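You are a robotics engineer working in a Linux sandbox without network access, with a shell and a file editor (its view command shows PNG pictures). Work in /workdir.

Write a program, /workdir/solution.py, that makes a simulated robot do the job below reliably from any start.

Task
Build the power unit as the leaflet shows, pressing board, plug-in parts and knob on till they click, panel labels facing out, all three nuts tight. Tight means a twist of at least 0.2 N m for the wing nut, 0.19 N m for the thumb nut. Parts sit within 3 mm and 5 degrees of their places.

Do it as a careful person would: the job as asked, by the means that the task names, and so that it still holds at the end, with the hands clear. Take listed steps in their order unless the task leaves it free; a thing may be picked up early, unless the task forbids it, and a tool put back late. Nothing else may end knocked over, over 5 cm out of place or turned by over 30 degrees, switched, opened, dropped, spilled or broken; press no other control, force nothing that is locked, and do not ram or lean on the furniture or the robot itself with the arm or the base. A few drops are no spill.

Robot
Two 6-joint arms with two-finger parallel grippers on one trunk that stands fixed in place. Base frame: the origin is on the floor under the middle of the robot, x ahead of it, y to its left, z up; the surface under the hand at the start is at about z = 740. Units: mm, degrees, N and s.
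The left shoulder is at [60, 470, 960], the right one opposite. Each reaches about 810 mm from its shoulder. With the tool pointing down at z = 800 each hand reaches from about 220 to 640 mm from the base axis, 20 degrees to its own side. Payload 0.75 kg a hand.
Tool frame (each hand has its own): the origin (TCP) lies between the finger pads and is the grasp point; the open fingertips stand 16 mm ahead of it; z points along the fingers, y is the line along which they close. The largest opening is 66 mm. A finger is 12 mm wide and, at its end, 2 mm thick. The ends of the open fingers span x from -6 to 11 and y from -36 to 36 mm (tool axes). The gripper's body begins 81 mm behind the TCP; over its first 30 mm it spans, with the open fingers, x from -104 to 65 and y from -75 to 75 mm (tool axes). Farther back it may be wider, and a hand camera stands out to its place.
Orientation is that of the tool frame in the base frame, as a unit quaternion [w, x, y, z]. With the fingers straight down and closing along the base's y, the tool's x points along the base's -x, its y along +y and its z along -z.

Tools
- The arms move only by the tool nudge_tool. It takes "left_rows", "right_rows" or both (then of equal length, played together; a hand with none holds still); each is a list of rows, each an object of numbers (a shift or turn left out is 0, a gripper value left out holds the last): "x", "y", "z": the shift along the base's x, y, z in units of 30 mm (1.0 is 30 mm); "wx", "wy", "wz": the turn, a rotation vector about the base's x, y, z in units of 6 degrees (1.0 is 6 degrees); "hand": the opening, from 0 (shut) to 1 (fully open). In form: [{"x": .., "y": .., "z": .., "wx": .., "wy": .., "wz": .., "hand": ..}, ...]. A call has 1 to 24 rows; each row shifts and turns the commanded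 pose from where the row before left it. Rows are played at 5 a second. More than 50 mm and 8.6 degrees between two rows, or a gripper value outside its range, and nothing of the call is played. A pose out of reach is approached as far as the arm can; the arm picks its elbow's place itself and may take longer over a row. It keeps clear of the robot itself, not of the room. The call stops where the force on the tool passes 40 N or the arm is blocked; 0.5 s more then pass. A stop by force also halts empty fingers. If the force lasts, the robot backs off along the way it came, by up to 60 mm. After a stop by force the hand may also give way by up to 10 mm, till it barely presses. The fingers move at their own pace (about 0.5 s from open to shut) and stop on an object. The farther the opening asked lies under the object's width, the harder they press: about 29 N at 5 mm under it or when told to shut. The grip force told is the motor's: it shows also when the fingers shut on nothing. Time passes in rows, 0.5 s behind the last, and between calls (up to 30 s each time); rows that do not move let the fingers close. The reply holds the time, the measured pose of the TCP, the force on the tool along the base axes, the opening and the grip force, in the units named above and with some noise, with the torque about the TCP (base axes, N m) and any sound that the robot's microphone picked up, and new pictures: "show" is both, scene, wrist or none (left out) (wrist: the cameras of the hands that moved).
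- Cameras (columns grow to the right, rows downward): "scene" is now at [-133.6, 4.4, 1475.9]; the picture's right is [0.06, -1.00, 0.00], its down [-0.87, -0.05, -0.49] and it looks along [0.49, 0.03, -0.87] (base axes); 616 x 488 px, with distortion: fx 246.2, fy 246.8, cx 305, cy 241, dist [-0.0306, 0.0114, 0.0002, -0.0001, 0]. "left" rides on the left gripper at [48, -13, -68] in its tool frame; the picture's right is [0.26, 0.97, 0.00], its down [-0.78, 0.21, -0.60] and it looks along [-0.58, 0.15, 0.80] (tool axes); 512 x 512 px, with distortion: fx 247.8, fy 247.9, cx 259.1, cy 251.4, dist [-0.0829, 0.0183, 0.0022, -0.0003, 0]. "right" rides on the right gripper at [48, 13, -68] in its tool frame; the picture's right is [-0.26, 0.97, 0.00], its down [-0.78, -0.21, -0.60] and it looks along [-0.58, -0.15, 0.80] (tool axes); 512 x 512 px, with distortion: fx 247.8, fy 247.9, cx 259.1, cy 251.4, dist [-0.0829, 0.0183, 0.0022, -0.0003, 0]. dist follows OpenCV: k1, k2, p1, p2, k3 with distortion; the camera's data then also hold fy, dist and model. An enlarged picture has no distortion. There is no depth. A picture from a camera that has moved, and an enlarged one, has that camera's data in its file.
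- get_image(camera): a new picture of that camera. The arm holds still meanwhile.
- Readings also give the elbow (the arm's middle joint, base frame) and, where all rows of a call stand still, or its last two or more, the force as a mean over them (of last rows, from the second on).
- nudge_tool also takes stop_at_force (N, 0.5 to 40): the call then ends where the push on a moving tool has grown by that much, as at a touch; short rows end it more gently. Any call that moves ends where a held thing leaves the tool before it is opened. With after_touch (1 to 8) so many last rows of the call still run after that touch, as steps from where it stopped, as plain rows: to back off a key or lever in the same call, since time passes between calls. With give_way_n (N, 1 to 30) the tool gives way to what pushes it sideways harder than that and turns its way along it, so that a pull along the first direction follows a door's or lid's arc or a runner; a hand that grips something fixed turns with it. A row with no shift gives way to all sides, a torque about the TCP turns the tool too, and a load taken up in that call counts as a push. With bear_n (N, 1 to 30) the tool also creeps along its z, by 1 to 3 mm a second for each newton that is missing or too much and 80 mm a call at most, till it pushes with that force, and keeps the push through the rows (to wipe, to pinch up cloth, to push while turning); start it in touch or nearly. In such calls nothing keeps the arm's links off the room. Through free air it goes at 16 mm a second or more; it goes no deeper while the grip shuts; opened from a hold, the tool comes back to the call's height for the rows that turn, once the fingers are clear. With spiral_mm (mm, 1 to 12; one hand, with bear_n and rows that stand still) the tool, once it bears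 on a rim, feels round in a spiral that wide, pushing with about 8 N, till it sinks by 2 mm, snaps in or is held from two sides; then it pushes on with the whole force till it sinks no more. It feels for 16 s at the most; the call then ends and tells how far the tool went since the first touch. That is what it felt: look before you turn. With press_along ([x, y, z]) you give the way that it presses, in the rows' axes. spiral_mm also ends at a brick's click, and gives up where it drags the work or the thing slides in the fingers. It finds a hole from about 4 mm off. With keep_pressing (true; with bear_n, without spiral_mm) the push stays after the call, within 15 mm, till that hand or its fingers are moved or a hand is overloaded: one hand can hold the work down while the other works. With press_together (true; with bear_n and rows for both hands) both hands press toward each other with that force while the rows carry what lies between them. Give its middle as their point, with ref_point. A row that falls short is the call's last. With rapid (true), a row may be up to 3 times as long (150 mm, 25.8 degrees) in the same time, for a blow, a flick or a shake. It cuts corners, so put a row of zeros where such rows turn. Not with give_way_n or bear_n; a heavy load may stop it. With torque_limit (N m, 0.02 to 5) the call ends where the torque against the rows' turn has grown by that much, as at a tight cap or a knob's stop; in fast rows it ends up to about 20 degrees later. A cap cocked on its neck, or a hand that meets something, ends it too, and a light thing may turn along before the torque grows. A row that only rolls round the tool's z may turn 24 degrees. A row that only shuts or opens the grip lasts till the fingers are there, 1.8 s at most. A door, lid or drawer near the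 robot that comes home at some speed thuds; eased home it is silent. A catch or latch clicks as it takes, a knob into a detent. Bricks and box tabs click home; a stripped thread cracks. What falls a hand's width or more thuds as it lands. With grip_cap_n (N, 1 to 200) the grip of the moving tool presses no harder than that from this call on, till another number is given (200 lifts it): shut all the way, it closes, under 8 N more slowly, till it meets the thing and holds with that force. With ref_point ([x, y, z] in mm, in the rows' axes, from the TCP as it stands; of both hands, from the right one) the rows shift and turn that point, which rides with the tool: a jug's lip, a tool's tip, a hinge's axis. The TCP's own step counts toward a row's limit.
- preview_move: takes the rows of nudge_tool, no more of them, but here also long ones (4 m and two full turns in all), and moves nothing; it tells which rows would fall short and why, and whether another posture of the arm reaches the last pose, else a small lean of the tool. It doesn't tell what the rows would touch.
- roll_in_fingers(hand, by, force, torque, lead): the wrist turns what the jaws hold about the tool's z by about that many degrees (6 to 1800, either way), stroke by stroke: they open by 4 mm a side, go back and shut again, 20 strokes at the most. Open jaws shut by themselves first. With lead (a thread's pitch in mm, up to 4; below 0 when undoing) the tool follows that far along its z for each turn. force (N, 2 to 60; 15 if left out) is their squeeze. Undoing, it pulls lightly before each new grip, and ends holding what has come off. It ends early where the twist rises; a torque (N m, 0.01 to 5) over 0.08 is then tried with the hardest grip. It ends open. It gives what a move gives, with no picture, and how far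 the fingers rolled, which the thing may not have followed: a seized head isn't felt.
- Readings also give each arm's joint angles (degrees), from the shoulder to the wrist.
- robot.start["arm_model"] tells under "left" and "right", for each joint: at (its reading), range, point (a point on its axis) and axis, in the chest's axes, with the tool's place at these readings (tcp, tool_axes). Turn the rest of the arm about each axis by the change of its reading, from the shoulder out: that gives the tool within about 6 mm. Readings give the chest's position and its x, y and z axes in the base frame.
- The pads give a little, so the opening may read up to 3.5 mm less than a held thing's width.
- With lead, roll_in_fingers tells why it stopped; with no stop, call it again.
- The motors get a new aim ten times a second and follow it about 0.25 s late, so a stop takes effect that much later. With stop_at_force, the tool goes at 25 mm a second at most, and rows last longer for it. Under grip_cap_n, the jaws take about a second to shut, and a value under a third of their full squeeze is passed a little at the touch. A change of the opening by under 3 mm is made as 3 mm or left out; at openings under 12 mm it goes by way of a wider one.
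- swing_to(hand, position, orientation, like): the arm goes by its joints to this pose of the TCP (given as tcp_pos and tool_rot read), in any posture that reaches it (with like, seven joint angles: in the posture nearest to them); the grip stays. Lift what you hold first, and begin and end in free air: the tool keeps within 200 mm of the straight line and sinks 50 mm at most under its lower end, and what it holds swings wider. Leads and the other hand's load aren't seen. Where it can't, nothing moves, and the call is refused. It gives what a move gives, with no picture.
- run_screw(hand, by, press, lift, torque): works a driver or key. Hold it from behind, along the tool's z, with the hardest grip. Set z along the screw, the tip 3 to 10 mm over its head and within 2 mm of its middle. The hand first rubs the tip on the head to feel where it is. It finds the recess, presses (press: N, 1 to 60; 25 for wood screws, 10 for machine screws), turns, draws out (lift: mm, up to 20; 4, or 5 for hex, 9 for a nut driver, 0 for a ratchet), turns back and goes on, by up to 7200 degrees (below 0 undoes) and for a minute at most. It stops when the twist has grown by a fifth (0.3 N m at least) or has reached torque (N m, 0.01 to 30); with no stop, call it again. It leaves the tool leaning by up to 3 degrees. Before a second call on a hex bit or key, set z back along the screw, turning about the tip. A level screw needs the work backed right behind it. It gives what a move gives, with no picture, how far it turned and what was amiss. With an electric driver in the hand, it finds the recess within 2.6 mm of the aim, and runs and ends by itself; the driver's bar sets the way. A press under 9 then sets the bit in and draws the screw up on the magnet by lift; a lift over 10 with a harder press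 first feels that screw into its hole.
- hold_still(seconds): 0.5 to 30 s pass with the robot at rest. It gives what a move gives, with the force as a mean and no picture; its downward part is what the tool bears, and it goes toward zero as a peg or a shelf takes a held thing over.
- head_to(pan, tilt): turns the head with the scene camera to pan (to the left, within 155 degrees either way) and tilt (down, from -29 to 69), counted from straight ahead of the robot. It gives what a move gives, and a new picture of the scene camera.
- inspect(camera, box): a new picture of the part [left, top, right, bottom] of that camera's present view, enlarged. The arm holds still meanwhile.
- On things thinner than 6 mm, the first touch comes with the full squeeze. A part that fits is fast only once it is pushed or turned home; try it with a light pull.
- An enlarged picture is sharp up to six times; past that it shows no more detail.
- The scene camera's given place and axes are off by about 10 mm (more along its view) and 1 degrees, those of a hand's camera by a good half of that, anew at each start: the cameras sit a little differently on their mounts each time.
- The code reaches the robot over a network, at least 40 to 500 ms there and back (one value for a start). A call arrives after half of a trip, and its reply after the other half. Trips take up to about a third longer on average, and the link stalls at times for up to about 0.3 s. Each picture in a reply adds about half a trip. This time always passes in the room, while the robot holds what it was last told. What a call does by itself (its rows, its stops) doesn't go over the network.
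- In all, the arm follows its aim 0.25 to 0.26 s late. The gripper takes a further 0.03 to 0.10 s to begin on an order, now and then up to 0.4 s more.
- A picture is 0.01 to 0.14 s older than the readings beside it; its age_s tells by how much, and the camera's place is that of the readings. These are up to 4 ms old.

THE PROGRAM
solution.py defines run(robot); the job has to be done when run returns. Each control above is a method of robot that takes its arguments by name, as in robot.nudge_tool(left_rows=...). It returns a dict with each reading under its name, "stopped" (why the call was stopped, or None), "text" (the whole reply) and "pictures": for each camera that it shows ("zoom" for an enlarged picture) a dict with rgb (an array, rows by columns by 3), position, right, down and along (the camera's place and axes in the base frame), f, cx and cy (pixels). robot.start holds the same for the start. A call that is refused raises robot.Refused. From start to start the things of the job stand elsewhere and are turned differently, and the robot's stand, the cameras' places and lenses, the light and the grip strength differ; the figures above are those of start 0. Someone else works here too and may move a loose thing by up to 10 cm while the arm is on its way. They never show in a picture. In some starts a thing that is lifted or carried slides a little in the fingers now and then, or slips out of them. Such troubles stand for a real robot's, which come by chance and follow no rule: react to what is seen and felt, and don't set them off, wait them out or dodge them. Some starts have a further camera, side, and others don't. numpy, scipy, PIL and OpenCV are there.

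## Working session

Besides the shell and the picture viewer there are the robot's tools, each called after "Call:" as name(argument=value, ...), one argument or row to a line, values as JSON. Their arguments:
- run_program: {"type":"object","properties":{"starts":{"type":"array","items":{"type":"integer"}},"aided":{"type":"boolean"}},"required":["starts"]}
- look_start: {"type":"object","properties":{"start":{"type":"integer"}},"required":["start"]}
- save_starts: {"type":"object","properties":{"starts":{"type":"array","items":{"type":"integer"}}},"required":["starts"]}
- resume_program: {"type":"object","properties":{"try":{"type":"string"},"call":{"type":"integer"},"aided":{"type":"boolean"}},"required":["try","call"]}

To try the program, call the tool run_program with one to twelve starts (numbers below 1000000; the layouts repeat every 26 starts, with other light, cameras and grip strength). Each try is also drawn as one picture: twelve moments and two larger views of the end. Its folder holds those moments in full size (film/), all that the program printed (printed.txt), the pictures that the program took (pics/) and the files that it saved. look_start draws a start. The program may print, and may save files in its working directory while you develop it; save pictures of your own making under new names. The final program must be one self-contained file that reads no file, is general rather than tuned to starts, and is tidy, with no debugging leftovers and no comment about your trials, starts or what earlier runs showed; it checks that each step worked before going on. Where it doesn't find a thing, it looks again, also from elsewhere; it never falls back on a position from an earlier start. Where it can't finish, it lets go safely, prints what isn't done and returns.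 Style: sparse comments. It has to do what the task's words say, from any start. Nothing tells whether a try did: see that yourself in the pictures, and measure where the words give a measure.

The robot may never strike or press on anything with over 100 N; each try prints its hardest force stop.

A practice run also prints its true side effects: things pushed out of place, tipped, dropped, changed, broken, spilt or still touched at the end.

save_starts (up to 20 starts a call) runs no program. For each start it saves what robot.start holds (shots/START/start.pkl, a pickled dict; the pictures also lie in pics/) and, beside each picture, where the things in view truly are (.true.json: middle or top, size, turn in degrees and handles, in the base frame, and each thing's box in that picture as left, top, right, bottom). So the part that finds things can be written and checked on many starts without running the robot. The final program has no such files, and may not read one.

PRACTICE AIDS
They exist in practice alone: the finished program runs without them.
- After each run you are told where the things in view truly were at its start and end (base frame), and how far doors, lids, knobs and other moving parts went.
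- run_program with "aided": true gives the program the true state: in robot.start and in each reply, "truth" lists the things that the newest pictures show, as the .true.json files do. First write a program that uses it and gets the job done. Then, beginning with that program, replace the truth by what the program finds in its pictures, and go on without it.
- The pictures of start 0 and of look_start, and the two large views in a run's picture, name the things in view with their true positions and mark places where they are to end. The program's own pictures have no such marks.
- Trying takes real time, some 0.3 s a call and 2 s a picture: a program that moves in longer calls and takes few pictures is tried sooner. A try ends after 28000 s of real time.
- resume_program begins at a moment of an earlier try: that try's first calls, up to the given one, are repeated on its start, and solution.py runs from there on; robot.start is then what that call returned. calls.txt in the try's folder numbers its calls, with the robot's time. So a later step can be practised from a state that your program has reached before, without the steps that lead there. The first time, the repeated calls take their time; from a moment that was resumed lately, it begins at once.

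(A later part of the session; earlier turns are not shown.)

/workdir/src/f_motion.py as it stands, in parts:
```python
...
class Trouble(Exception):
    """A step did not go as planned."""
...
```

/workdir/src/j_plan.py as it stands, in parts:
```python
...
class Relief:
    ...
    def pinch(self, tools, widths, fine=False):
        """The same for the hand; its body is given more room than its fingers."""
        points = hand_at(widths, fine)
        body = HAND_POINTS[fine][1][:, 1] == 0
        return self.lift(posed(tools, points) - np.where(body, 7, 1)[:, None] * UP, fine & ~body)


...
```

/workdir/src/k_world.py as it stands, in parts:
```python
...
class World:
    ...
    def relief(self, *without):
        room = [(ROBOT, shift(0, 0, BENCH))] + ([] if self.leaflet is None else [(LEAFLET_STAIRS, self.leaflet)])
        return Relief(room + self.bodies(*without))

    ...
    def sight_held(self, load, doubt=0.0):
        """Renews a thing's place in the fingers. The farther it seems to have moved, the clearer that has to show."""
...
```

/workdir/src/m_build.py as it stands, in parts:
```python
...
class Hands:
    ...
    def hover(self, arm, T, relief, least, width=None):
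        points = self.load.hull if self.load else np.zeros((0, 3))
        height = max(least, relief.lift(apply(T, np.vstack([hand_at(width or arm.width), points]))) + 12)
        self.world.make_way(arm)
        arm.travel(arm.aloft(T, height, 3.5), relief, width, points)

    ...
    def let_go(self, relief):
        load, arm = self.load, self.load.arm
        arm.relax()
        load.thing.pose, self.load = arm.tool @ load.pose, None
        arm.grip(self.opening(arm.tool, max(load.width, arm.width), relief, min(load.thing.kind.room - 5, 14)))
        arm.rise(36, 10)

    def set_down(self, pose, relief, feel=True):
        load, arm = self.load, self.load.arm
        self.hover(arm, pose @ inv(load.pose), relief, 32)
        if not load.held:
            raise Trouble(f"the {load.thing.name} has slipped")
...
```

```bash
cd /workdir && cat src/n_job.py src/i_things.py
```

```text
# ---------------------------------------------------------------- the job

TRIES = 14


class Job:
    def __init__(self, robot):
        self.robot, self.hands = robot, Hands(robot)
        self.world, self.sites = self.hands.world, list(STEPS)

    def persist(self, step, *about):
        for _ in range(TRIES):
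            try:
                return step(*about)
            except (Trouble, self.robot.Refused) as trouble:
                log("!!! TROUBLE", trouble)  #D
                last = trouble
                self.recover()
        raise Trouble(last)

    def recover(self):
        """Gets the hands clear after a mishap."""
        load = self.hands.load
        for arm in self.hands.arms:
            if not arm.parked:
                with suppress(Stopped):
                    arm.relax()
                    if load and load.arm is arm:
                        load.thing.pose = arm.tool @ load.pose
                        if not load.held:
                            load.thing.lost, load.thing.fallen, self.hands.load = True, True, None
                    elif arm.squeezing:
                        arm.grip(arm.width + 10)
                    points = np.vstack([hand_at(arm.width), *([load.hull] if load and load.arm is arm else [])])
                    lift = self.world.relief(load and load.thing).lift(apply(arm.tool, points)) + 20
                    if lift > 5:
                        arm.rise(min(lift, 90), 10)

    def refind(self, thing):
        """Makes sure that it is known where the thing is, and which way round."""
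        if thing.lost:
            self.world.search(thing)
        if not thing.told and not self.world.tell_apart(thing):
            thing.lost = True
            raise Trouble(f"the {thing.name} is not where it was")

    def put_aside(self, things, footprint=np.zeros((0, 3))):
        for thing in things:
            log("== aside", thing.name)  #D
            if not self.hands.load:
                self.refind(thing)
            if "panel" in thing.name:
                self.hands.stand_in_rack()
            else:
                self.hands.carry(thing, self.world.route_aside(thing, footprint))

    def reconsider(self, thing):
        """A part that will not go in may not be the way round that it seemed: looks at it afresh on the bench."""
        if thing.doubts + thing.fallen > 1 and len(KINDS[thing.name].rests) > 1:
            if not thing.on_bench:
                self.put_aside([thing])
            thing.lost, thing.doubts = True, 0
        self.refind(thing)

    def stand_up(self, thing):
        if "panel" in thing.name:
            route = Route(self.hands.arms, thing.kind, self.world.relief(thing), np.zeros((0, 4, 4)))
            route.ahead = thing.kind.prices
            self.hands.pick(thing, route)
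            self.hands.stand_in_rack()
        else:
            route = self.world.route_upright(thing)
            self.hands.set_down(self.hands.carry(thing, route), route.relief, feel=False)
            thing.lost = True

    def pull(self, pull):
        log("== pull", pull.arm.side, pull.move, [t.name for t in pull.blockers])  #D
        self.put_aside(pull.blockers, posed(pull.poses, UNIT_OUTLINE))
        self.hands.drag(pull.arm, pull.tool, pull.move)
        self.refind(self.world.named("chassis"))

    def get_ready(self, thing):
        """Frees the hands where it can, finds what is lost, and draws the unit within reach for the next part."""
        world, chassis, load = self.world, self.world.named("chassis"), self.hands.load
        if load and (load.thing is not thing or world.has_room_for(load)):
            self.put_aside([load.thing])
        for other in (chassis, *world.things):
            if other.lost:
                self.refind(other)
        for _ in range(4):
            if not self.hands.load and world.overreach(chassis.pose, self.sites[:1])[0] > 0:
                for pull in islice(world.pulls(self.sites, False), 1):
                    self.pull(pull)

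    def open_route(self, thing, site):
        """The part's route, once the other parts or the unit are out of its way."""
        for _ in range(4):
            route = self.world.route(thing, site)
            if self.hands.load or route.pick(thing.pose).arm:
                return route
            blockers = self.world.blockers(thing, site)
            if blockers:
                self.put_aside(*blockers)
            else:
                self.pull(self.world.freeing_pull(thing, self.sites))
        raise Trouble(f"the {thing.name} has no way to its place")

    def fetch(self, site, thing):
        """Gets the part into a hand, held fit for its site. Returns its goal, and the relief around."""
        self.get_ready(thing)
        if not self.hands.load:
            self.reconsider(thing)
            if thing.overturned:
                self.stand_up(thing)
                raise Trouble(f"the {thing.name} keeps falling over")
        route = self.open_route(thing, site)
        return self.hands.carry(thing, route), route.relief

    def place(self, site, thing):
        hands, host = self.hands, self.world.named(site.host)
        try:
            goal, relief = self.fetch(site, thing)
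        except Home:
            return site.pose
        local, arm = inv(host.pose) @ goal, hands.load.arm
        try:
            hands.insert(site, local, relief)
            return self.settle(arm, site, thing, local)
        except Trouble:
            if not (site.clicks and arm.clicked):
                thing.doubts += 1
                raise
        hands.load, thing.pose = None, host.pose @ local
        self.recover()
        return local

    def settle(self, arm, site, thing, local):
        """Checks a part that was put in, presses it home if need be, and returns its pose on its host."""
        world, hands, host = self.world, self.hands, self.world.named(site.host)
        miss = self.misfit(arm, thing, host, local)
        if site.clicks and not arm.clicked and miss < 7:
            with suppress(Stopped):
                hands.press(arm, thing)
            miss = self.misfit(arm, thing, host, local)
            for side in world.directions(thing.middle, 3):
                if not arm.clicked and miss < 1:
                    miss = self.misfit(world.face(thing.middle, 150 + thing.shape.radius, side, [arm]), thing, host, local)
        if not (site.clicks and arm.clicked) and miss > (1 if site.clicks else 8 if site.torque else 3):
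            raise Trouble(f"the {thing.name} does not sit right")
        if thing.shape.radius > 70 and miss < 3:
            return moved(local, offset(local, inv(host.pose) @ thing.pose) * (1, 1, 0, 0, 0, 1))
        return local

    def misfit(self, arm, thing, host, local):
        """How far the part under the hand is seen to be from its place, a degree of tilt counting 0.6 mm.
        If it seems to lie too deep, its distance from the camera is misjudged. A panel that is down is held by its slots."""
        if "panel" in thing.name:
            near_side = max(self.world.sides(thing), key=lambda side: side @ (arm.shoulder[:3, 3] - thing.middle))
            self.world.face(thing.middle, 240, near_side, [arm])
        self.world.sight_unit(arm)
        if not self.world.sight(arm, thing, spread(2, 2, 3, 3), 4, host.pose @ local):
            return np.inf
        d = offset(host.pose @ local, thing.pose)
        depth = thing.middle - (arm.tool @ arm.kin.eye)[:3, 3]
        d[:3] -= depth * min(d[2], 0) / depth[2]
        d[:2] *= 0.6 if "panel" in thing.name else 1
        log("check", d * U, arm.heard)  #D
        return max(norm(d[:3]), 0.6 * norm(d[3:5]) / DEG)

    def tighten(self, site, nut):
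        """Screws the nut down; False if it turns out not to be on its thread."""
        host, twists = self.world.named(site.host), [0.0]
        for _ in range(2):
            self.get_ready(nut)
            nut.pose = shift(*(host.pose @ site.pose - nut.pose)[:2, 3], 0) @ nut.pose
            with suppress(Missing):
                for _ in range(25):
                    twists += self.hands.screw(nut, site.torque, twists[-1])
                    host.pose = shift(*(nut.pose - host.pose @ site.pose)[:2, 3], 0) @ host.pose
                    if max(twists) > site.torque + 0.06 or sum(twist > site.torque for twist in twists) > 3:
                        return True
                raise Trouble(f"the {nut.name} does not get tight")
        nut.lost = nut.fallen = True
        return False

    def build(self, site):
        host, self.hands.shifts = self.world.named(site.host), cycle(AIM_SHIFTS)
        thing = min((thing for thing in self.world.things if thing.name == site.part and not thing.host),
                    key=lambda thing: norm(thing.middle - host.middle))
        for _ in range(4):
            local = self.persist(self.place, site, thing)
            if not site.torque or self.persist(self.tighten, site, thing):
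                turned = site.pose @ rz(heading((inv(host.pose) @ thing.pose)[:, 0]))
                thing.host, thing.local = host, turned if site.torque else local
                return
        raise Trouble(f"the {thing.name} does not stay on its thread")

    def work(self):
        self.persist(self.world.survey)
        while self.sites:
            checkpoint(self)  #D
            self.build(self.sites[0])
            del self.sites[0]

    def retire(self):
        if self.hands.load:
            self.put_aside([self.hands.load.thing])
        self.world.make_way(None)


def run(robot):
    job = Job(robot)
    try:
        job.work()
    except Trouble as trouble:
        print(f"Stopped, because {trouble}. Not done:", ", ".join(site.part for site in job.sites))
    try:
        job.persist(job.retire)
    except Trouble as trouble:
        print(f"The hands are not parked, because {trouble}.")


# ---------------------------------------------------------------- how parts are gripped, and where they go

PAD = np.array([3.7, 0.0, 14.0])
YAWS = 24
ANY_TURN = np.array([rz(2 * np.pi * k / YAWS) for k in range(YAWS)])
DECISIVE = 20.0
LARGE = ["lid", "board"]
PANEL_HEIGHT = 61.5
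HAND_BODY = [((-24, 0, 24), 82, [-75]), ((-30, 30), 82, [-97]), ((40, 58), 22, [-68]), ([65], 25, (-81, -100)),
             ((-110, -87, -63, -40), 25, [-88]), ([-113], 25, (-104, -120, -136)),
             ((-30, 30), 30, (-118, -140, -163, -186, -210))]


def hand_points(fine):
    """Points on the shut hand's underside in tool axes, and how far each moves per mm of opening."""
    points = []
    for side, d in product((-1, 1), (0, 3, 6, 10, 14, 19, 25, 32, 40, 49, 59, 70) if fine else (0, 18, 40, 65)):
        gap = 5.5 if fine else 20
        xs = np.linspace(-1.3 - 0.364 * d, 8.7 + 0.218 * d + 8 * (d > 55), 2 + int((10 + 0.6 * d) / gap))
        ys = np.linspace(1.65 + 0.377 * d, 0.1 * d, 1 + int(0.28 * d / gap + 0.5))
        points += [(x, side * y, TIP - d, side / 2) for x in xs for y in ys]
    for xs, half, zs in HAND_BODY:
        points += product(xs, np.linspace(-half, half, 1 + round(half / 11)), zs, [0])
    points = np.array(points)
    return points[:, :3], points[:, 3:] * (0, 1, 0)


HAND_POINTS = {fine: hand_points(fine) for fine in (False, True)}


def hand_at(width, fine=False):
    points, motion = HAND_POINTS[fine]
    return points + np.asarray(width)[..., None, None] * motion


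class Kind:
    """A sort of part. A pinch is the closing axis (or its angle from y), the width there, the point between the pads
    and, if it is a poor one, a price.
    `same` and `alike` count the turns about z that leave the part as it is, or nearly so; `flips` those about x.
    The hand may lean by `most` degrees (by `last` when it puts the part in), and open by `room` more than the width.
    A part that `rolls` does so in the grip."""

    askew = 0.45

    def __init__(self, name, pinches, same=1, alike=1, flips=1, lying="z", fallen="", most=180, last=180, room=30, rolls=False):
        self.name, self.shape, self.last, self.room, self.rolls = name, SHAPES[name], last, room, rolls
        self.same, self.twins = ANY_TURN[::YAWS // same], ANY_TURN[::YAWS // alike]
        self.flips = np.array([about(self.shape.middle, rx(2 * np.pi * k / flips)) for k in range(flips)])
        self.prior = spread(6, 1.5, 0.7, 12) if lying else spread(1.5, 0.3, 0.12, 2)
        self.lying, self.rests = rests(self.shape, lying), rests(self.shape, lying + fallen)
        grasps = []
        for (axis, width, point, *price), flip, lean in product(pinches, (0, 180)[:1 + same % 2], range(-180, 180, 10)):
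            frame = rx(90 * DEG) if axis == "z" else rz({"x": 90, "y": 0}.get(axis, axis) * DEG)
            G = shift(point) @ frame @ rz(flip * DEG) @ ry(lean * DEG) @ DOWN @ shift(-PAD)
            if (axis == "z" or abs(lean) <= most) and self.shape.distance(apply(G, hand_at(width + 3, True))).min() > 0.3:
                grasps.append((G, width, sum(price)))
        self.grasps, self.widths, self.prices = (np.array([g[k] for g in grasps]) for k in range(3))
        low, high = self.shape.low, self.shape.high
        xs, ys = (np.linspace(low[k], high[k], 2 + int((high[k] - low[k]) / 18)) for k in (0, 1))
        self.hull = np.array(list(product(xs, ys, (low[2], high[2])[:1 + (name not in LARGE)])))
        self.top = np.r_[pinches[0][2][:2] if pinches else (0, 0), high[2]]
        if same == YAWS:
            self.hull[:, :2] *= np.minimum(1, high[0] / (norm(self.hull[:, :2], axis=1, keepdims=True) + 1e-9))

    def settled(self, pose):
        """Of the poses that are as good as this one, the nearest to a known way of lying."""
        same = [about(self.shape.middle, rx(a * DEG)) for a in range(360)] if self.name == "fuse" else self.same
        return max(pose @ same, key=lambda T: max(rest[2, :3] @ T[2, :3] for rest in self.rests))

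    def lookalikes(self, pose, overturned=False):
        """Other ways in which the part could lie on this spot."""
        middle, floor = apply(pose, self.shape.middle), apply(pose, self.shape.corners)[:, 2].min()
        for rest in (rest for rest in self.rests if overturned or rest[2, 2] * pose[2, 2] > -0.8):
            axis = np.argmin(abs(rest[2, :3]))
            first = heading(pose[:, np.argmin(abs(pose[2, :3]))]) - heading(rest[:, axis])
            for T in ANY_TURN[:YAWS // len(self.same) if abs(rest[2, 2]) > 0.9 else YAWS:2]:
                yield shift(*middle[:2], floor) @ T @ rz(first) @ rest


class FallenPanel(Kind):
    """A panel that lies or leans, and has to be taken by its long edges."""

    askew = 0.8

    def __init__(self, name):
        super().__init__(name, [("z", PANEL_HEIGHT, (x, y, PANEL_HEIGHT / 2), abs(x) / 100)
                                for x, y in product(range(-112, 113, 14), (-2.2, 2.2))], lying="yY")
        square = abs(self.grasps[:, 1, 2]) > 0.8
        self.grasps, self.widths, self.prices = self.grasps[square], self.widths[square], self.prices[square]
        self.twins, self.prior = np.array([about(self.shape.middle, ry(a)) for a in (0, np.pi)]), spread(5, 2, 2, 4)


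KINDS = {kind.name: kind for kind in (
    Kind("chassis", []),
    Kind("stud", [("y", 6, (0, 0, 6.5))], same=YAWS, most=40),
    Kind("rack", []),
    Kind("fuse holder", []),
    Kind("lid", [("y", 13, (0, 0, 21))], most=40),
    Kind("board", [("x", 22, (-4.7, 2, 16)), ("y", 22, (-4.7, 2, 14))], most=50, room=12),
    Kind("front panel", [("y", 2, (0, 0, 42))], alike=2, lying="", most=30),
    Kind("rear panel", [("y", 2, (0, 0, 42))], alike=2, lying="", most=30),
    Kind("fuse", [("y", 14, (0, 0, 7)), ("y", 14, (11, 0, 7), 0.6), ("y", 14, (-11, 0, 7), 0.6)], same=2, most=40, last=14),
    Kind("transformer", [("y", 54, (0, 0, 18))], same=YAWS, fallen="x"),
    Kind("seat", [("y", 20, (0, 0, 9.5)), ("y", 54, (0, 0, 1.5), 3)], same=YAWS, fallen="xZ", most=130),
    Kind("relay", [("x", 20, (0, 0, 20)), ("y", 28, (0, 0, 20)), ("z", 32, (0, 0, 16))], alike=2,
         lying="zxy", fallen="Z"),
    Kind("capacitor", [("x", 23.5, (0, 0, 29)), ("y", 23.5, (0, 0, 29)), ("z", 43, (0, 0, 21.5)),
                       ("x", 26, (0, 0, 4.5), 2), ("y", 26, (0, 0, 4.5), 2)], alike=4, lying="zx", fallen="Z", rolls=True),
    Kind("terminal block", [("x", 40, (0, 0, 17.5)), ("y", 14, (0, 0, 17.5)), ("z", 24, (0, 0, 12))],
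         alike=2, lying="zy", fallen="xZ"),
    Kind("knob", [("y", 24, (0, 0, 9))], same=YAWS, flips=2, fallen="xZ"),
    Kind("choke", [(101.25, 25, (0, 0, 14)), (11.25, 25, (0, 0, 14)),
                   ("x", 25, (0, 0, 17), 1), ("x", 32, (0, 0, 3.5), 1), ("y", 28, (0, 0, 3.5), 1), ("z", 21, (0, 0, 10.5), 1)],
         alike=2, fallen="xyZ", rolls=True),
    Kind("thumb nut", [("y", 25.5, (0, 0, 8))], same=YAWS, fallen="xZ"),
    Kind("disc", [("y", 46, (0, 0, 6))], same=YAWS, most=50),
    Kind("fan", [("x", 15, (0, 0, 38)), ("y", 50, (0, 0, 38)), ("x", 15, (0, 0, 25), 1), ("y", 50, (0, 0, 25), 1),
                 ("z", 50, (0, 0, 25), 1)], alike=2, flips=4, fallen="x"),
    Kind("heat sink", [("x", 50, (0, 0, 21)), ("y", 30, (0, 0, 21))], same=2, fallen="xyZ"),
    Kind("wing nut", [("x", 34, (0, 0, 10)), (107, 33.5, (0, -1, 10), 3), ("x", 34, (0, 0, 6.5), 0.3)],
         same=2, fallen="ydZ", most=140))}


class Site:
    """A part's place on its host. The part meets the host `entry` mm above it, and has found its way in
    when less than `snug` mm are left. It comes down from a little aside (`shy`) if a wall is near.
    Beyond `reach` from the shoulder, the unit is drawn nearer first."""

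    def __init__(self, part, host, place, entry, snug=3.2, clicks=False, torque=0.0, shy=(0, 0, 0), reach=620):
        self.part, self.host, self.pose, self.entry, self.snug = part, host, shift(place), entry, snug
        self.clicks, self.torque, self.shy, self.reach = clicks, torque, shy, reach


NUT_GRIPS = {"wing nut": (14, shift(0, 0, 5) @ DOWN @ shift(-PAD)), "thumb nut": (25.5, shift(0, 0, 7.5) @ DOWN @ shift(-PAD))}
STEPS = [
    Site("seat", "chassis", (-80, 34, 6), 53, reach=655),
    Site("board", "chassis", (40, 0, 11.7), 9, 4.3, clicks=True, shy=(-8, 0, 0), reach=655),
    Site("transformer", "chassis", (-80, 34, 9), 12, reach=655),
    Site("disc", "chassis", (-80, 34, 39), 20, reach=655),
    Site("wing nut", "chassis", (-80, 34, 48), 11, 7.5, torque=0.2, reach=582),
    Site("choke", "board", (-48, -38, 2), 6, clicks=True),
    Site("capacitor", "board", (-50, 2, 2), 6, clicks=True),
    Site("capacitor", "board", (-50, 40, 2), 6, clicks=True),
    Site("heat sink", "board", (34, 40, 2), 6, clicks=True),
    Site("relay", "board", (-6, -42, 2), 6, clicks=True),
    Site("fuse", "board", (43, -8, 7), 11, 5.7, clicks=True, reach=580),
    Site("fuse", "board", (43, -40, 7), 11, 5.7, clicks=True, reach=580),
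    Site("terminal block", "chassis", (70, -98, 6), 6, clicks=True),
    Site("fan", "chassis", (-80, -40, 6), 16),
    Site("front panel", "chassis", (0, -75, 6), 62, 8, reach=560),
    Site("rear panel", "chassis", (0, 75, 6), 62, 8, reach=560),
    Site("lid", "chassis", (0, 0, 68), 15),
    Site("knob", "lid", (70, -48, 4), 12.5, clicks=True),
    Site("thumb nut", "chassis", (-126, 0, 70), 13, 9.5, torque=0.19, reach=578),
    Site("thumb nut", "chassis", (126, 0, 70), 13, 9.5, torque=0.19, reach=578)]


class Thing:
    """A thing in the room; once built in, it rides on its host."""

    def __init__(self, name, pose):
        self.name, self.kind, self.shape = name, KINDS[name], SHAPES[name]
        self.host, self.local = None, pose
        self.lost, self.fallen, self.misses, self.doubts = False, False, 0, 0
        self.votes = np.zeros(len(self.kind.twins))

    @property
    def pose(self):
        return self.host.pose @ self.local if self.host else self.local

    @pose.setter
    def pose(self, T):
        if self.host:
            self.host.pose = T @ inv(self.local)
        else:
            self.local = T

    @property
    def middle(self):
        return apply(self.pose, self.shape.middle)

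    @property
    def on_bench(self):
        return apply(self.pose, self.shape.corners)[:, 2].min() < BENCH + 4

    @property
    def as_it_lies(self):
        """Its resting pose, in a list, unless that is upright."""
        return [T for T in (rest @ twin for rest, twin in product(self.kind.rests[1:], self.kind.twins))
                if T[2, :3] @ self.pose[2, :3] > 0.9][:1]

    @property
    def overturned(self):
        """Whether it lies so that no mere changes of grip get it upright."""
        return self.pose[2, 2] < (0.9 if "panel" in self.name else 0.3 if self.name in ("seat", "wing nut") else -2)

    @property
    def told(self):
        """Whether it is known which way round it is."""
        return (self.votes[0] - self.votes[1:] >= DECISIVE).all()

    def found(self, pose):
        self.pose, self.votes, self.lost = pose, 0 * self.votes, False
        self.kind = FallenPanel(self.name) if "panel" in self.name and self.overturned else KINDS[self.name]

    def vote(self, votes):
        votes = self.votes + votes
        self.pose, votes = self.pose @ self.kind.twins[votes.argmax()], np.roll(votes, -votes.argmax())
        self.votes = votes - votes[1:].max()


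class Load:
    """A thing in a hand, with its pose in tool axes. Its anchors are the poses that it was taken in and has slid to."""

    def __init__(self, arm, thing, grasp, width):
        self.arm, self.thing, self.grasp, self.width, self.score, self.seen = arm, thing, grasp, width, 0.0, False
        self.source, self.pose = arm.tool, inv(arm.tool) @ thing.pose
        if arm.width < width + 3:
            self.pose = self.squared(self.pose)
        self.anchors = [self.pose]

    def squared(self, T):
        """The pose once the fingers have centred it."""
        pad, closing = apply(T @ self.grasp, PAD), (T @ self.grasp)[:3, 1]
        square = turn(unit(np.cross(closing, (0, 1, 0))) * np.arccos(min(closing[1], 1)))
        return shift(0, -pad[1], 0) @ about(pad, square) @ T

    @property
    def held(self):
        return self.arm.width > 0.35 * self.width - 0.5

    @property
    def hull(self):
        return apply(self.pose, self.thing.kind.hull)

    def height_over(self, place):
        return (self.arm.tool @ self.pose - place)[2, 3]
```

```bash
cd /workdir && ls runs | tail -5; grep -n "put \|down\|TROUBLE\|held\|== " runs/054*/log.txt | head -50; cat src/j_plan.py
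```

```text
051_start381
051_start383
051_start386
053_start368
054_start380
1:1120 0 put inf True [308.9 81.5 744.7]
3:1123 1559 held 0.69 428 [-2.7 0.2 1.4 0.1 -15.2 0.2] 38.80
5:1129 1565 down [6.0 0.2 13.4 -0.0 1.2 -2.1]
6:1129 1565 !!! TROUBLE something is in the way of the terminal block
7:1131 1568 == aside terminal block
8:1131 1568 put 1.68 False [548.0 -499.8 747.0]
9:1133 1570 held 0.69 429 [0.0 0.0 0.0 -0.0 -0.0 0.0] 38.80
10:1138 1576 down [-1.7 0.9 0.2 0.6 -0.1 0.4]
11:1141 1580 == pick terminal block 3.26 right 40 40.27
15:1151 1589 held 0.61 462 [0.4 0.3 -0.0 -0.0 0.5 0.3] 38.80
16:1151 1589 put 2.47 False [300.0 -40.0 740.0]
17:1154 1597 held 0.39 472 [0.0 0.0 0.0 -0.0 -0.0 0.0] 38.80
18:1160 1604 down [-2.2 -1.5 -0.9 0.2 0.3 0.3]
19:1163 1608 == pick terminal block 0.06 left 14 0.81
23:1173 1626 held 0.50 474 [-0.2 0.1 -0.2 0.1 -0.2 -0.3] 12.90
24:1173 1626 put 0.04 True [308.9 81.5 744.7]
25:1175 1628 held 0.56 474 [-0.0 -0.3 -0.1 0.7 -0.1 -0.2] 12.90
27:1179 1631 held 0.53 475 [0.0 0.0 0.0 0.0 0.0 0.0] 12.90
32:1187 1638 held 0.48 472 [0.0 0.0 0.0 0.0 -0.0 0.0] 12.80


# ---------------------------------------------------------------- planning

ROBOT = Shape([block(0, 180, -700, 1000, 0, 100, "grey")])
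LEAFLET_STAIRS = Shape([block(x, 220, -222, 222, 0, (x + 6) * np.tan(LEAFLET_LEAN), "white") for x in range(-4, 150, 6)])


def within_reach(cells, reach):
    return np.min([norm(cells - shoulder[:2], axis=-1) for shoulder in SHOULDERS.values()], 0) < reach


class Relief:
    """Heights over the bench in cells of 1 mm, widened by 10 mm and, for fine checks, by 2 mm."""

    CORNER = np.array([0, -750, BENCH])

    def __init__(self, bodies):
        self.maps = np.zeros((2, 1800, 1050), np.uint8)
        solids = [apply(T, np.vstack([s.bottom, s.top])) - self.CORNER for shape, T in bodies for s in shape.solids]
        for p in sorted(solids, key=lambda p: p[:, 2].max()):
            outline, height = cv2.convexHull(np.int32(p[:, :2] * 8)), int(np.clip(p[:, 2].max() + 0.8, 1, 255))
            for layer, margin in zip(self.maps, (10, 2)):
                cv2.fillConvexPoly(layer, outline, height, shift=3)
                cv2.polylines(layer, [outline], True, height, 2 * margin, shift=3)

    def height(self, points, fine=False):
        x, y = np.moveaxis(np.clip(points[..., :2] - self.CORNER[:2] + 0.5, 0, (1049, 1799)).astype(int), -1, 0)
        height = self.maps[np.int8(fine), y, x]
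        return np.where(height == 255, 1000.0, height)

    def lift(self, points, fine=False):
        """How far the points have to rise to be clear."""
        return (BENCH + self.height(points, fine) - points[..., 2]).max(-1)

    def pinch(self, tools, widths, fine=False):
        """The same for the hand; its body is given more room than its fingers."""
        points = hand_at(widths, fine)
        body = HAND_POINTS[fine][1][:, 1] == 0
        return self.lift(posed(tools, points) - np.where(body, 7, 1)[:, None] * UP, fine & ~body)


def grasp_costs(arms, relief, poses, grasps, widths, tight, askew=0.15):
    """The cost of holding a part at each pose, with each arm, by each grasp."""
    table = np.full((len(poses), len(arms), len(grasps)), np.inf, np.float32)
    up = poses[:, 2, :3] @ grasps[:, :3, :3]
    pairs = np.argwhere((abs(up[..., 1]) < askew) & (up[..., 2] < -np.cos(61 * DEG + askew / 2)))
    for k in range(0, len(pairs), 1500):
        g, p = pairs[k:k + 1500].T
        tools = poses[p] @ grasps[g]
        cost = np.array([arm.kin.strain(tools) for arm in arms]).T
        near = np.isfinite(cost).any(1)
        g, p, tools, cost = g[near], p[near], tools[near], cost[near]
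        extra = np.where(relief.pinch(tools, widths[g] + 6) > 0, np.inf, 0)
        if tight:
            i = np.flatnonzero(extra)
            for room, price in ((5, 0.3), (10, 0.1)):
                extra[i[relief.pinch(tools[i], widths[g[i]] + room, True) < 0]] = price
        tilt = np.arccos(np.clip(-tools[:, 2, 2], -1, 1))
        extra += 0.3 * tilt + 1.2 * tilt ** 2 + 15 * np.maximum(tilt - 53 * DEG, 0)
        table[p, :, g] = cost + (extra + 5 * tools[:, 2, 1] ** 2)[:, None]
    return table


def cells_of(points):
    x, y = np.moveaxis(np.rint((points[..., :2] - Finder.CELLS[0, 0]) / 4).astype(int), -1, 0)
    return np.clip(x, 0, Finder.CELLS.shape[0] - 1), np.clip(y, 0, Finder.CELLS.shape[1] - 1)


def room_in(free):
    """Each cell's distance from the nearest one that is not free."""
    return 4 * cv2.distanceTransform(np.uint8(free), cv2.DIST_L2, 5)


def meets(footprints, things):
    """Whether each of the things is in the way of each set of points."""
    return np.array([norm((footprints - thing.middle)[..., :2], axis=-1).min(-1) < thing.shape.radius + 12
                     for thing in things]).reshape(len(things), *footprints.shape[:-2])


def dragged(pose, stud, way, length):
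    """The unit's poses as it is pulled along by a stud, about every 10 mm."""
    poses, steps, gyration = [pose], int(abs(length) / 10.01) + 1, 110
    for _ in range(steps):
        lever = np.cross(UP, poses[-1][:3, :3] @ stud) / gyration
        slip = way - lever * (lever @ way) / (1 + lever @ lever)
        poses.append(moved(poses[-1], length / steps * np.r_[slip, 0, 0, lever @ slip / gyration]))
    return np.array(poses)


Pick = namedtuple("Pick", "cost arm approach grasp width")
Pull = namedtuple("Pull", "cost arm tool move blockers poses")


class Route:
    """The cheapest ways for a part to its goal, with stops on the bench to change hand or grip."""

    def __init__(self, arms, kind, relief, goals):
        self.arms, self.kind, self.relief, self.goals = arms, kind, relief, goals
        self.stops, self.worth = np.zeros((0, len(kind.same), 4, 4)), np.zeros(0)
        self.ahead = self.goal_costs(goals, kind.grasps, kind.widths, 0.15).min(0, initial=np.inf) + 3 * kind.prices

    def costs(self, *how):
        return grasp_costs(self.arms, self.relief, *how)

    def goal_costs(self, goals, grasps, widths, askew):
        return 3 * self.costs(goals, grasps, widths, True, askew) + 8 * (-grasps[:, 2, 2] < np.cos(self.kind.last * DEG))

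    def add_stops(self, free, rests, near, crowd=()):
        """Lets the part be set down in the free cells, rather near these points and away from the crowd.
        With no goal, it stays there."""
        kind, cells = self.kind, Finder.CELLS
        room = room_in(free & (self.relief.height(cells, True) == 0))
        turned = np.array([rz(2 * np.pi * k / YAWS) @ rest for rest in rests
                           for k in range(YAWS // len(kind.same) if abs(rest[2, 2]) > 0.9 else YAWS)])
        detour = sum(norm(cells - point[:2], axis=2) ** 2 for point in near) ** 0.5
        merit = np.minimum(room, kind.shape.radius + 35) - 0.06 * detour
        between = np.clip(700 - np.max([norm(cells - at[:2], axis=2) for at in SHOULDERS.values()], 0), 0, 110)
        merit[(room < np.sort(kind.shape.high - kind.shape.low)[1] / 2 + 7) | ~within_reach(cells, 620)] = -np.inf
        stops, prices = [], []
        for bonus in cycle((between, 0)):
            if merit.max() == -np.inf or len(stops) >= 30 * len(turned):
                break
            spot = np.unravel_index((merit + bonus).argmax(), merit.shape)
            merit[norm(cells - cells[spot], axis=2) < (20 if kind.shape.radius > 70 else 45)] = -np.inf
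            poses = shift(*cells[spot], BENCH) @ turned
            gaps, crowding = room[cells_of(posed(poses, kind.hull))].min(1), meets(posed(poses, kind.hull), crowd).sum(0)
            stops += list(poses[gaps > 7])
            prices += list(0.8 + 4 / gaps[gaps > 7] + 1.5 * crowding[gaps > 7] + detour[spot] / 3000)
        self.stops = np.reshape(stops, (-1, 1, 4, 4)) @ kind.same
        table = self.costs(self.stops.reshape(-1, 4, 4), kind.grasps, kind.widths, False)
        table = table.reshape(*self.stops.shape[:2], *table.shape[1:]).min(1) + kind.prices
        onward = self.ahead if len(self.goals) else 0
        for _ in range(5):
            self.worth = prices + (table + onward).min((1, 2))
            np.minimum(self.ahead, (table + self.worth[:, None, None]).min(0, initial=np.inf), out=self.ahead)

    def pick(self, pose):
        """The best way to begin from this pose. If need be, the fingers meet the part higher up, or askew and turn it."""
        kind, best = self.kind, Pick(np.inf, None, None, None, 0)
        for lift, a in product((0, 3), np.array([0, 12, -12, 24, -24, 33, -33]) * DEG):
            if best.cost > self.ahead.min() + 2 + 4 * abs(a) + lift:
                turned = raised(about(apply(pose, kind.shape.middle), rz(a)) @ pose, lift)
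                across = kind.widths / np.cos(a) + 16 * np.tan(abs(a))
                total = (self.costs(turned @ kind.same, kind.grasps, across, True, kind.askew) + self.ahead
                         + np.where(across < 62, 4 * abs(a) + lift, np.inf))
                s, arm, g = np.unravel_index(total.argmin(), total.shape)
                grasp = kind.same[s] @ kind.grasps[g]
                if total.min() < best.cost:
                    best = Pick(total.min(), self.arms[arm], inv(pose) @ turned @ grasp, grasp, kind.widths[g])
        return best

    def put(self, arm, grasp, width):
        """The cost of the best pose for the part held so, that pose, and whether it is the goal."""
        a, stops, worth = self.arms.index(arm), self.stops.reshape(-1, 4, 4), np.repeat(self.worth, len(self.kind.same))
        held, total = (grasp[None], np.array([width])), np.inf
        for grace in (0, 2, 5):
            at_goals = self.goal_costs(raised(self.goals, min(grace, 2)), *held, 0.3)[:, a, 0]
            at_stops = self.costs(raised(stops, grace), *held, False, 0.4)[:, a, 0] + worth
            total = np.minimum(total, 0.4 * grace + np.r_[at_goals, at_stops, np.inf])
        best = total.argmin()
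        return total[best], np.concatenate([self.goals, stops, [np.eye(4)]])[best], best < len(self.goals)
```

```bash
cd /workdir && python3 - <<'EOF'
import re
p='src/m_build.py'
s=open(p).read()
old='''        load, arm = self.load, self.load.arm
        self.hover(arm, pose @ inv(load.pose), relief, 32)
        if not load.held:
            raise Trouble(f"the {load.thing.name} has slipped")
        load.thing.lost = not self.world.sight_held(load)
        T = pose @ inv(load.pose)
'''
new='''        load, arm = self.load, self.load.arm
        planned = pose @ inv(load.pose)
        self.hover(arm, planned, relief, 32)
        if not load.held:
            raise Trouble(f"the {load.thing.name} has slipped")
        load.thing.lost = not self.world.sight_held(load)
        T = pose @ inv(load.pose)
        if relief.pinch(T, arm.width, True) > max(relief.pinch(planned, arm.width, True), 0) + 6:
            raise Trouble(f"the {load.thing.name} has turned in the fingers")
'''
assert old in s
open(p,'w').write(s.replace(old,new))
EOF
python3 dev/lint.py; cat dev/lint.py; awk 'length>130{print FILENAME": "FNR": "length}' src/*.py
```

```text
attr? {'create_group', 'askew', 'CORNER', 'from_matrix', 'as_rotvec', 'CELLS', 'SPREAD', 'from_rotvec', 'setter'}
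name? set() unused set()
2845 lines; long: 4
# crude check: attributes used but never defined, names never defined, definitions never used
import ast,glob,builtins,sys,numpy as np,cv2,re
src=''.join(l for f in sorted(glob.glob('/workdir/src/*.py')) for l in open(f) if not l.rstrip().endswith('#D'));t=ast.parse(src)
N=list(ast.walk(t));da={n.attr for n in N if isinstance(n,ast.Attribute) and isinstance(n.ctx,ast.Store)};df={n.name for n in N if isinstance(n,(ast.FunctionDef,ast.ClassDef))}
nt=set(' '.join(re.findall(r'namedtuple\("\w+", "(.*)"',src)).split())
ua={n.attr for n in N if isinstance(n,ast.Attribute) and isinstance(n.ctx,ast.Load)};lib=set().union(*[dir(x) for x in(np,np.ndarray,np.linalg,cv2,str,list,dict,np.add,np.random.default_rng(),np.random)])
print('attr?',ua-da-df-nt-lib-{'ConvexHull','Refused','align_vectors','as_matrix','equations','environ','nudge_tool','get_image','inspect','start','query','detectAndCompute','pt'})
dn={n.id for n in N if isinstance(n,ast.Name) and isinstance(n.ctx,ast.Store)}|{(a.asname or a.name) for n in N if isinstance(n,(ast.Import,ast.ImportFrom)) for a in n.names};ar={n.arg for n in N if isinstance(n,ast.arg)}
un={n.id for n in N if isinstance(n,ast.Name) and isinstance(n.ctx,ast.Load)}
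print('name?',un-dn-df-ar-set(dir(builtins))-{n.name for n in N if isinstance(n,ast.ExceptHandler)},'unused',(dn|df|da|ar)-un-ua-{'_','run','__init__','__len__'})
print(len(src.splitlines()),'lines; long:',sum(len(l)>130 for l in src.splitlines()))
if len(sys.argv)>1: open('/workdir/solution.py','w').write(src)
src/f_motion.py: 264: 136
src/k_world.py: 46: 132
src/k_world.py: 274: 131
src/k_world.py: 282: 139
src/k_world.py: 453: 132
```

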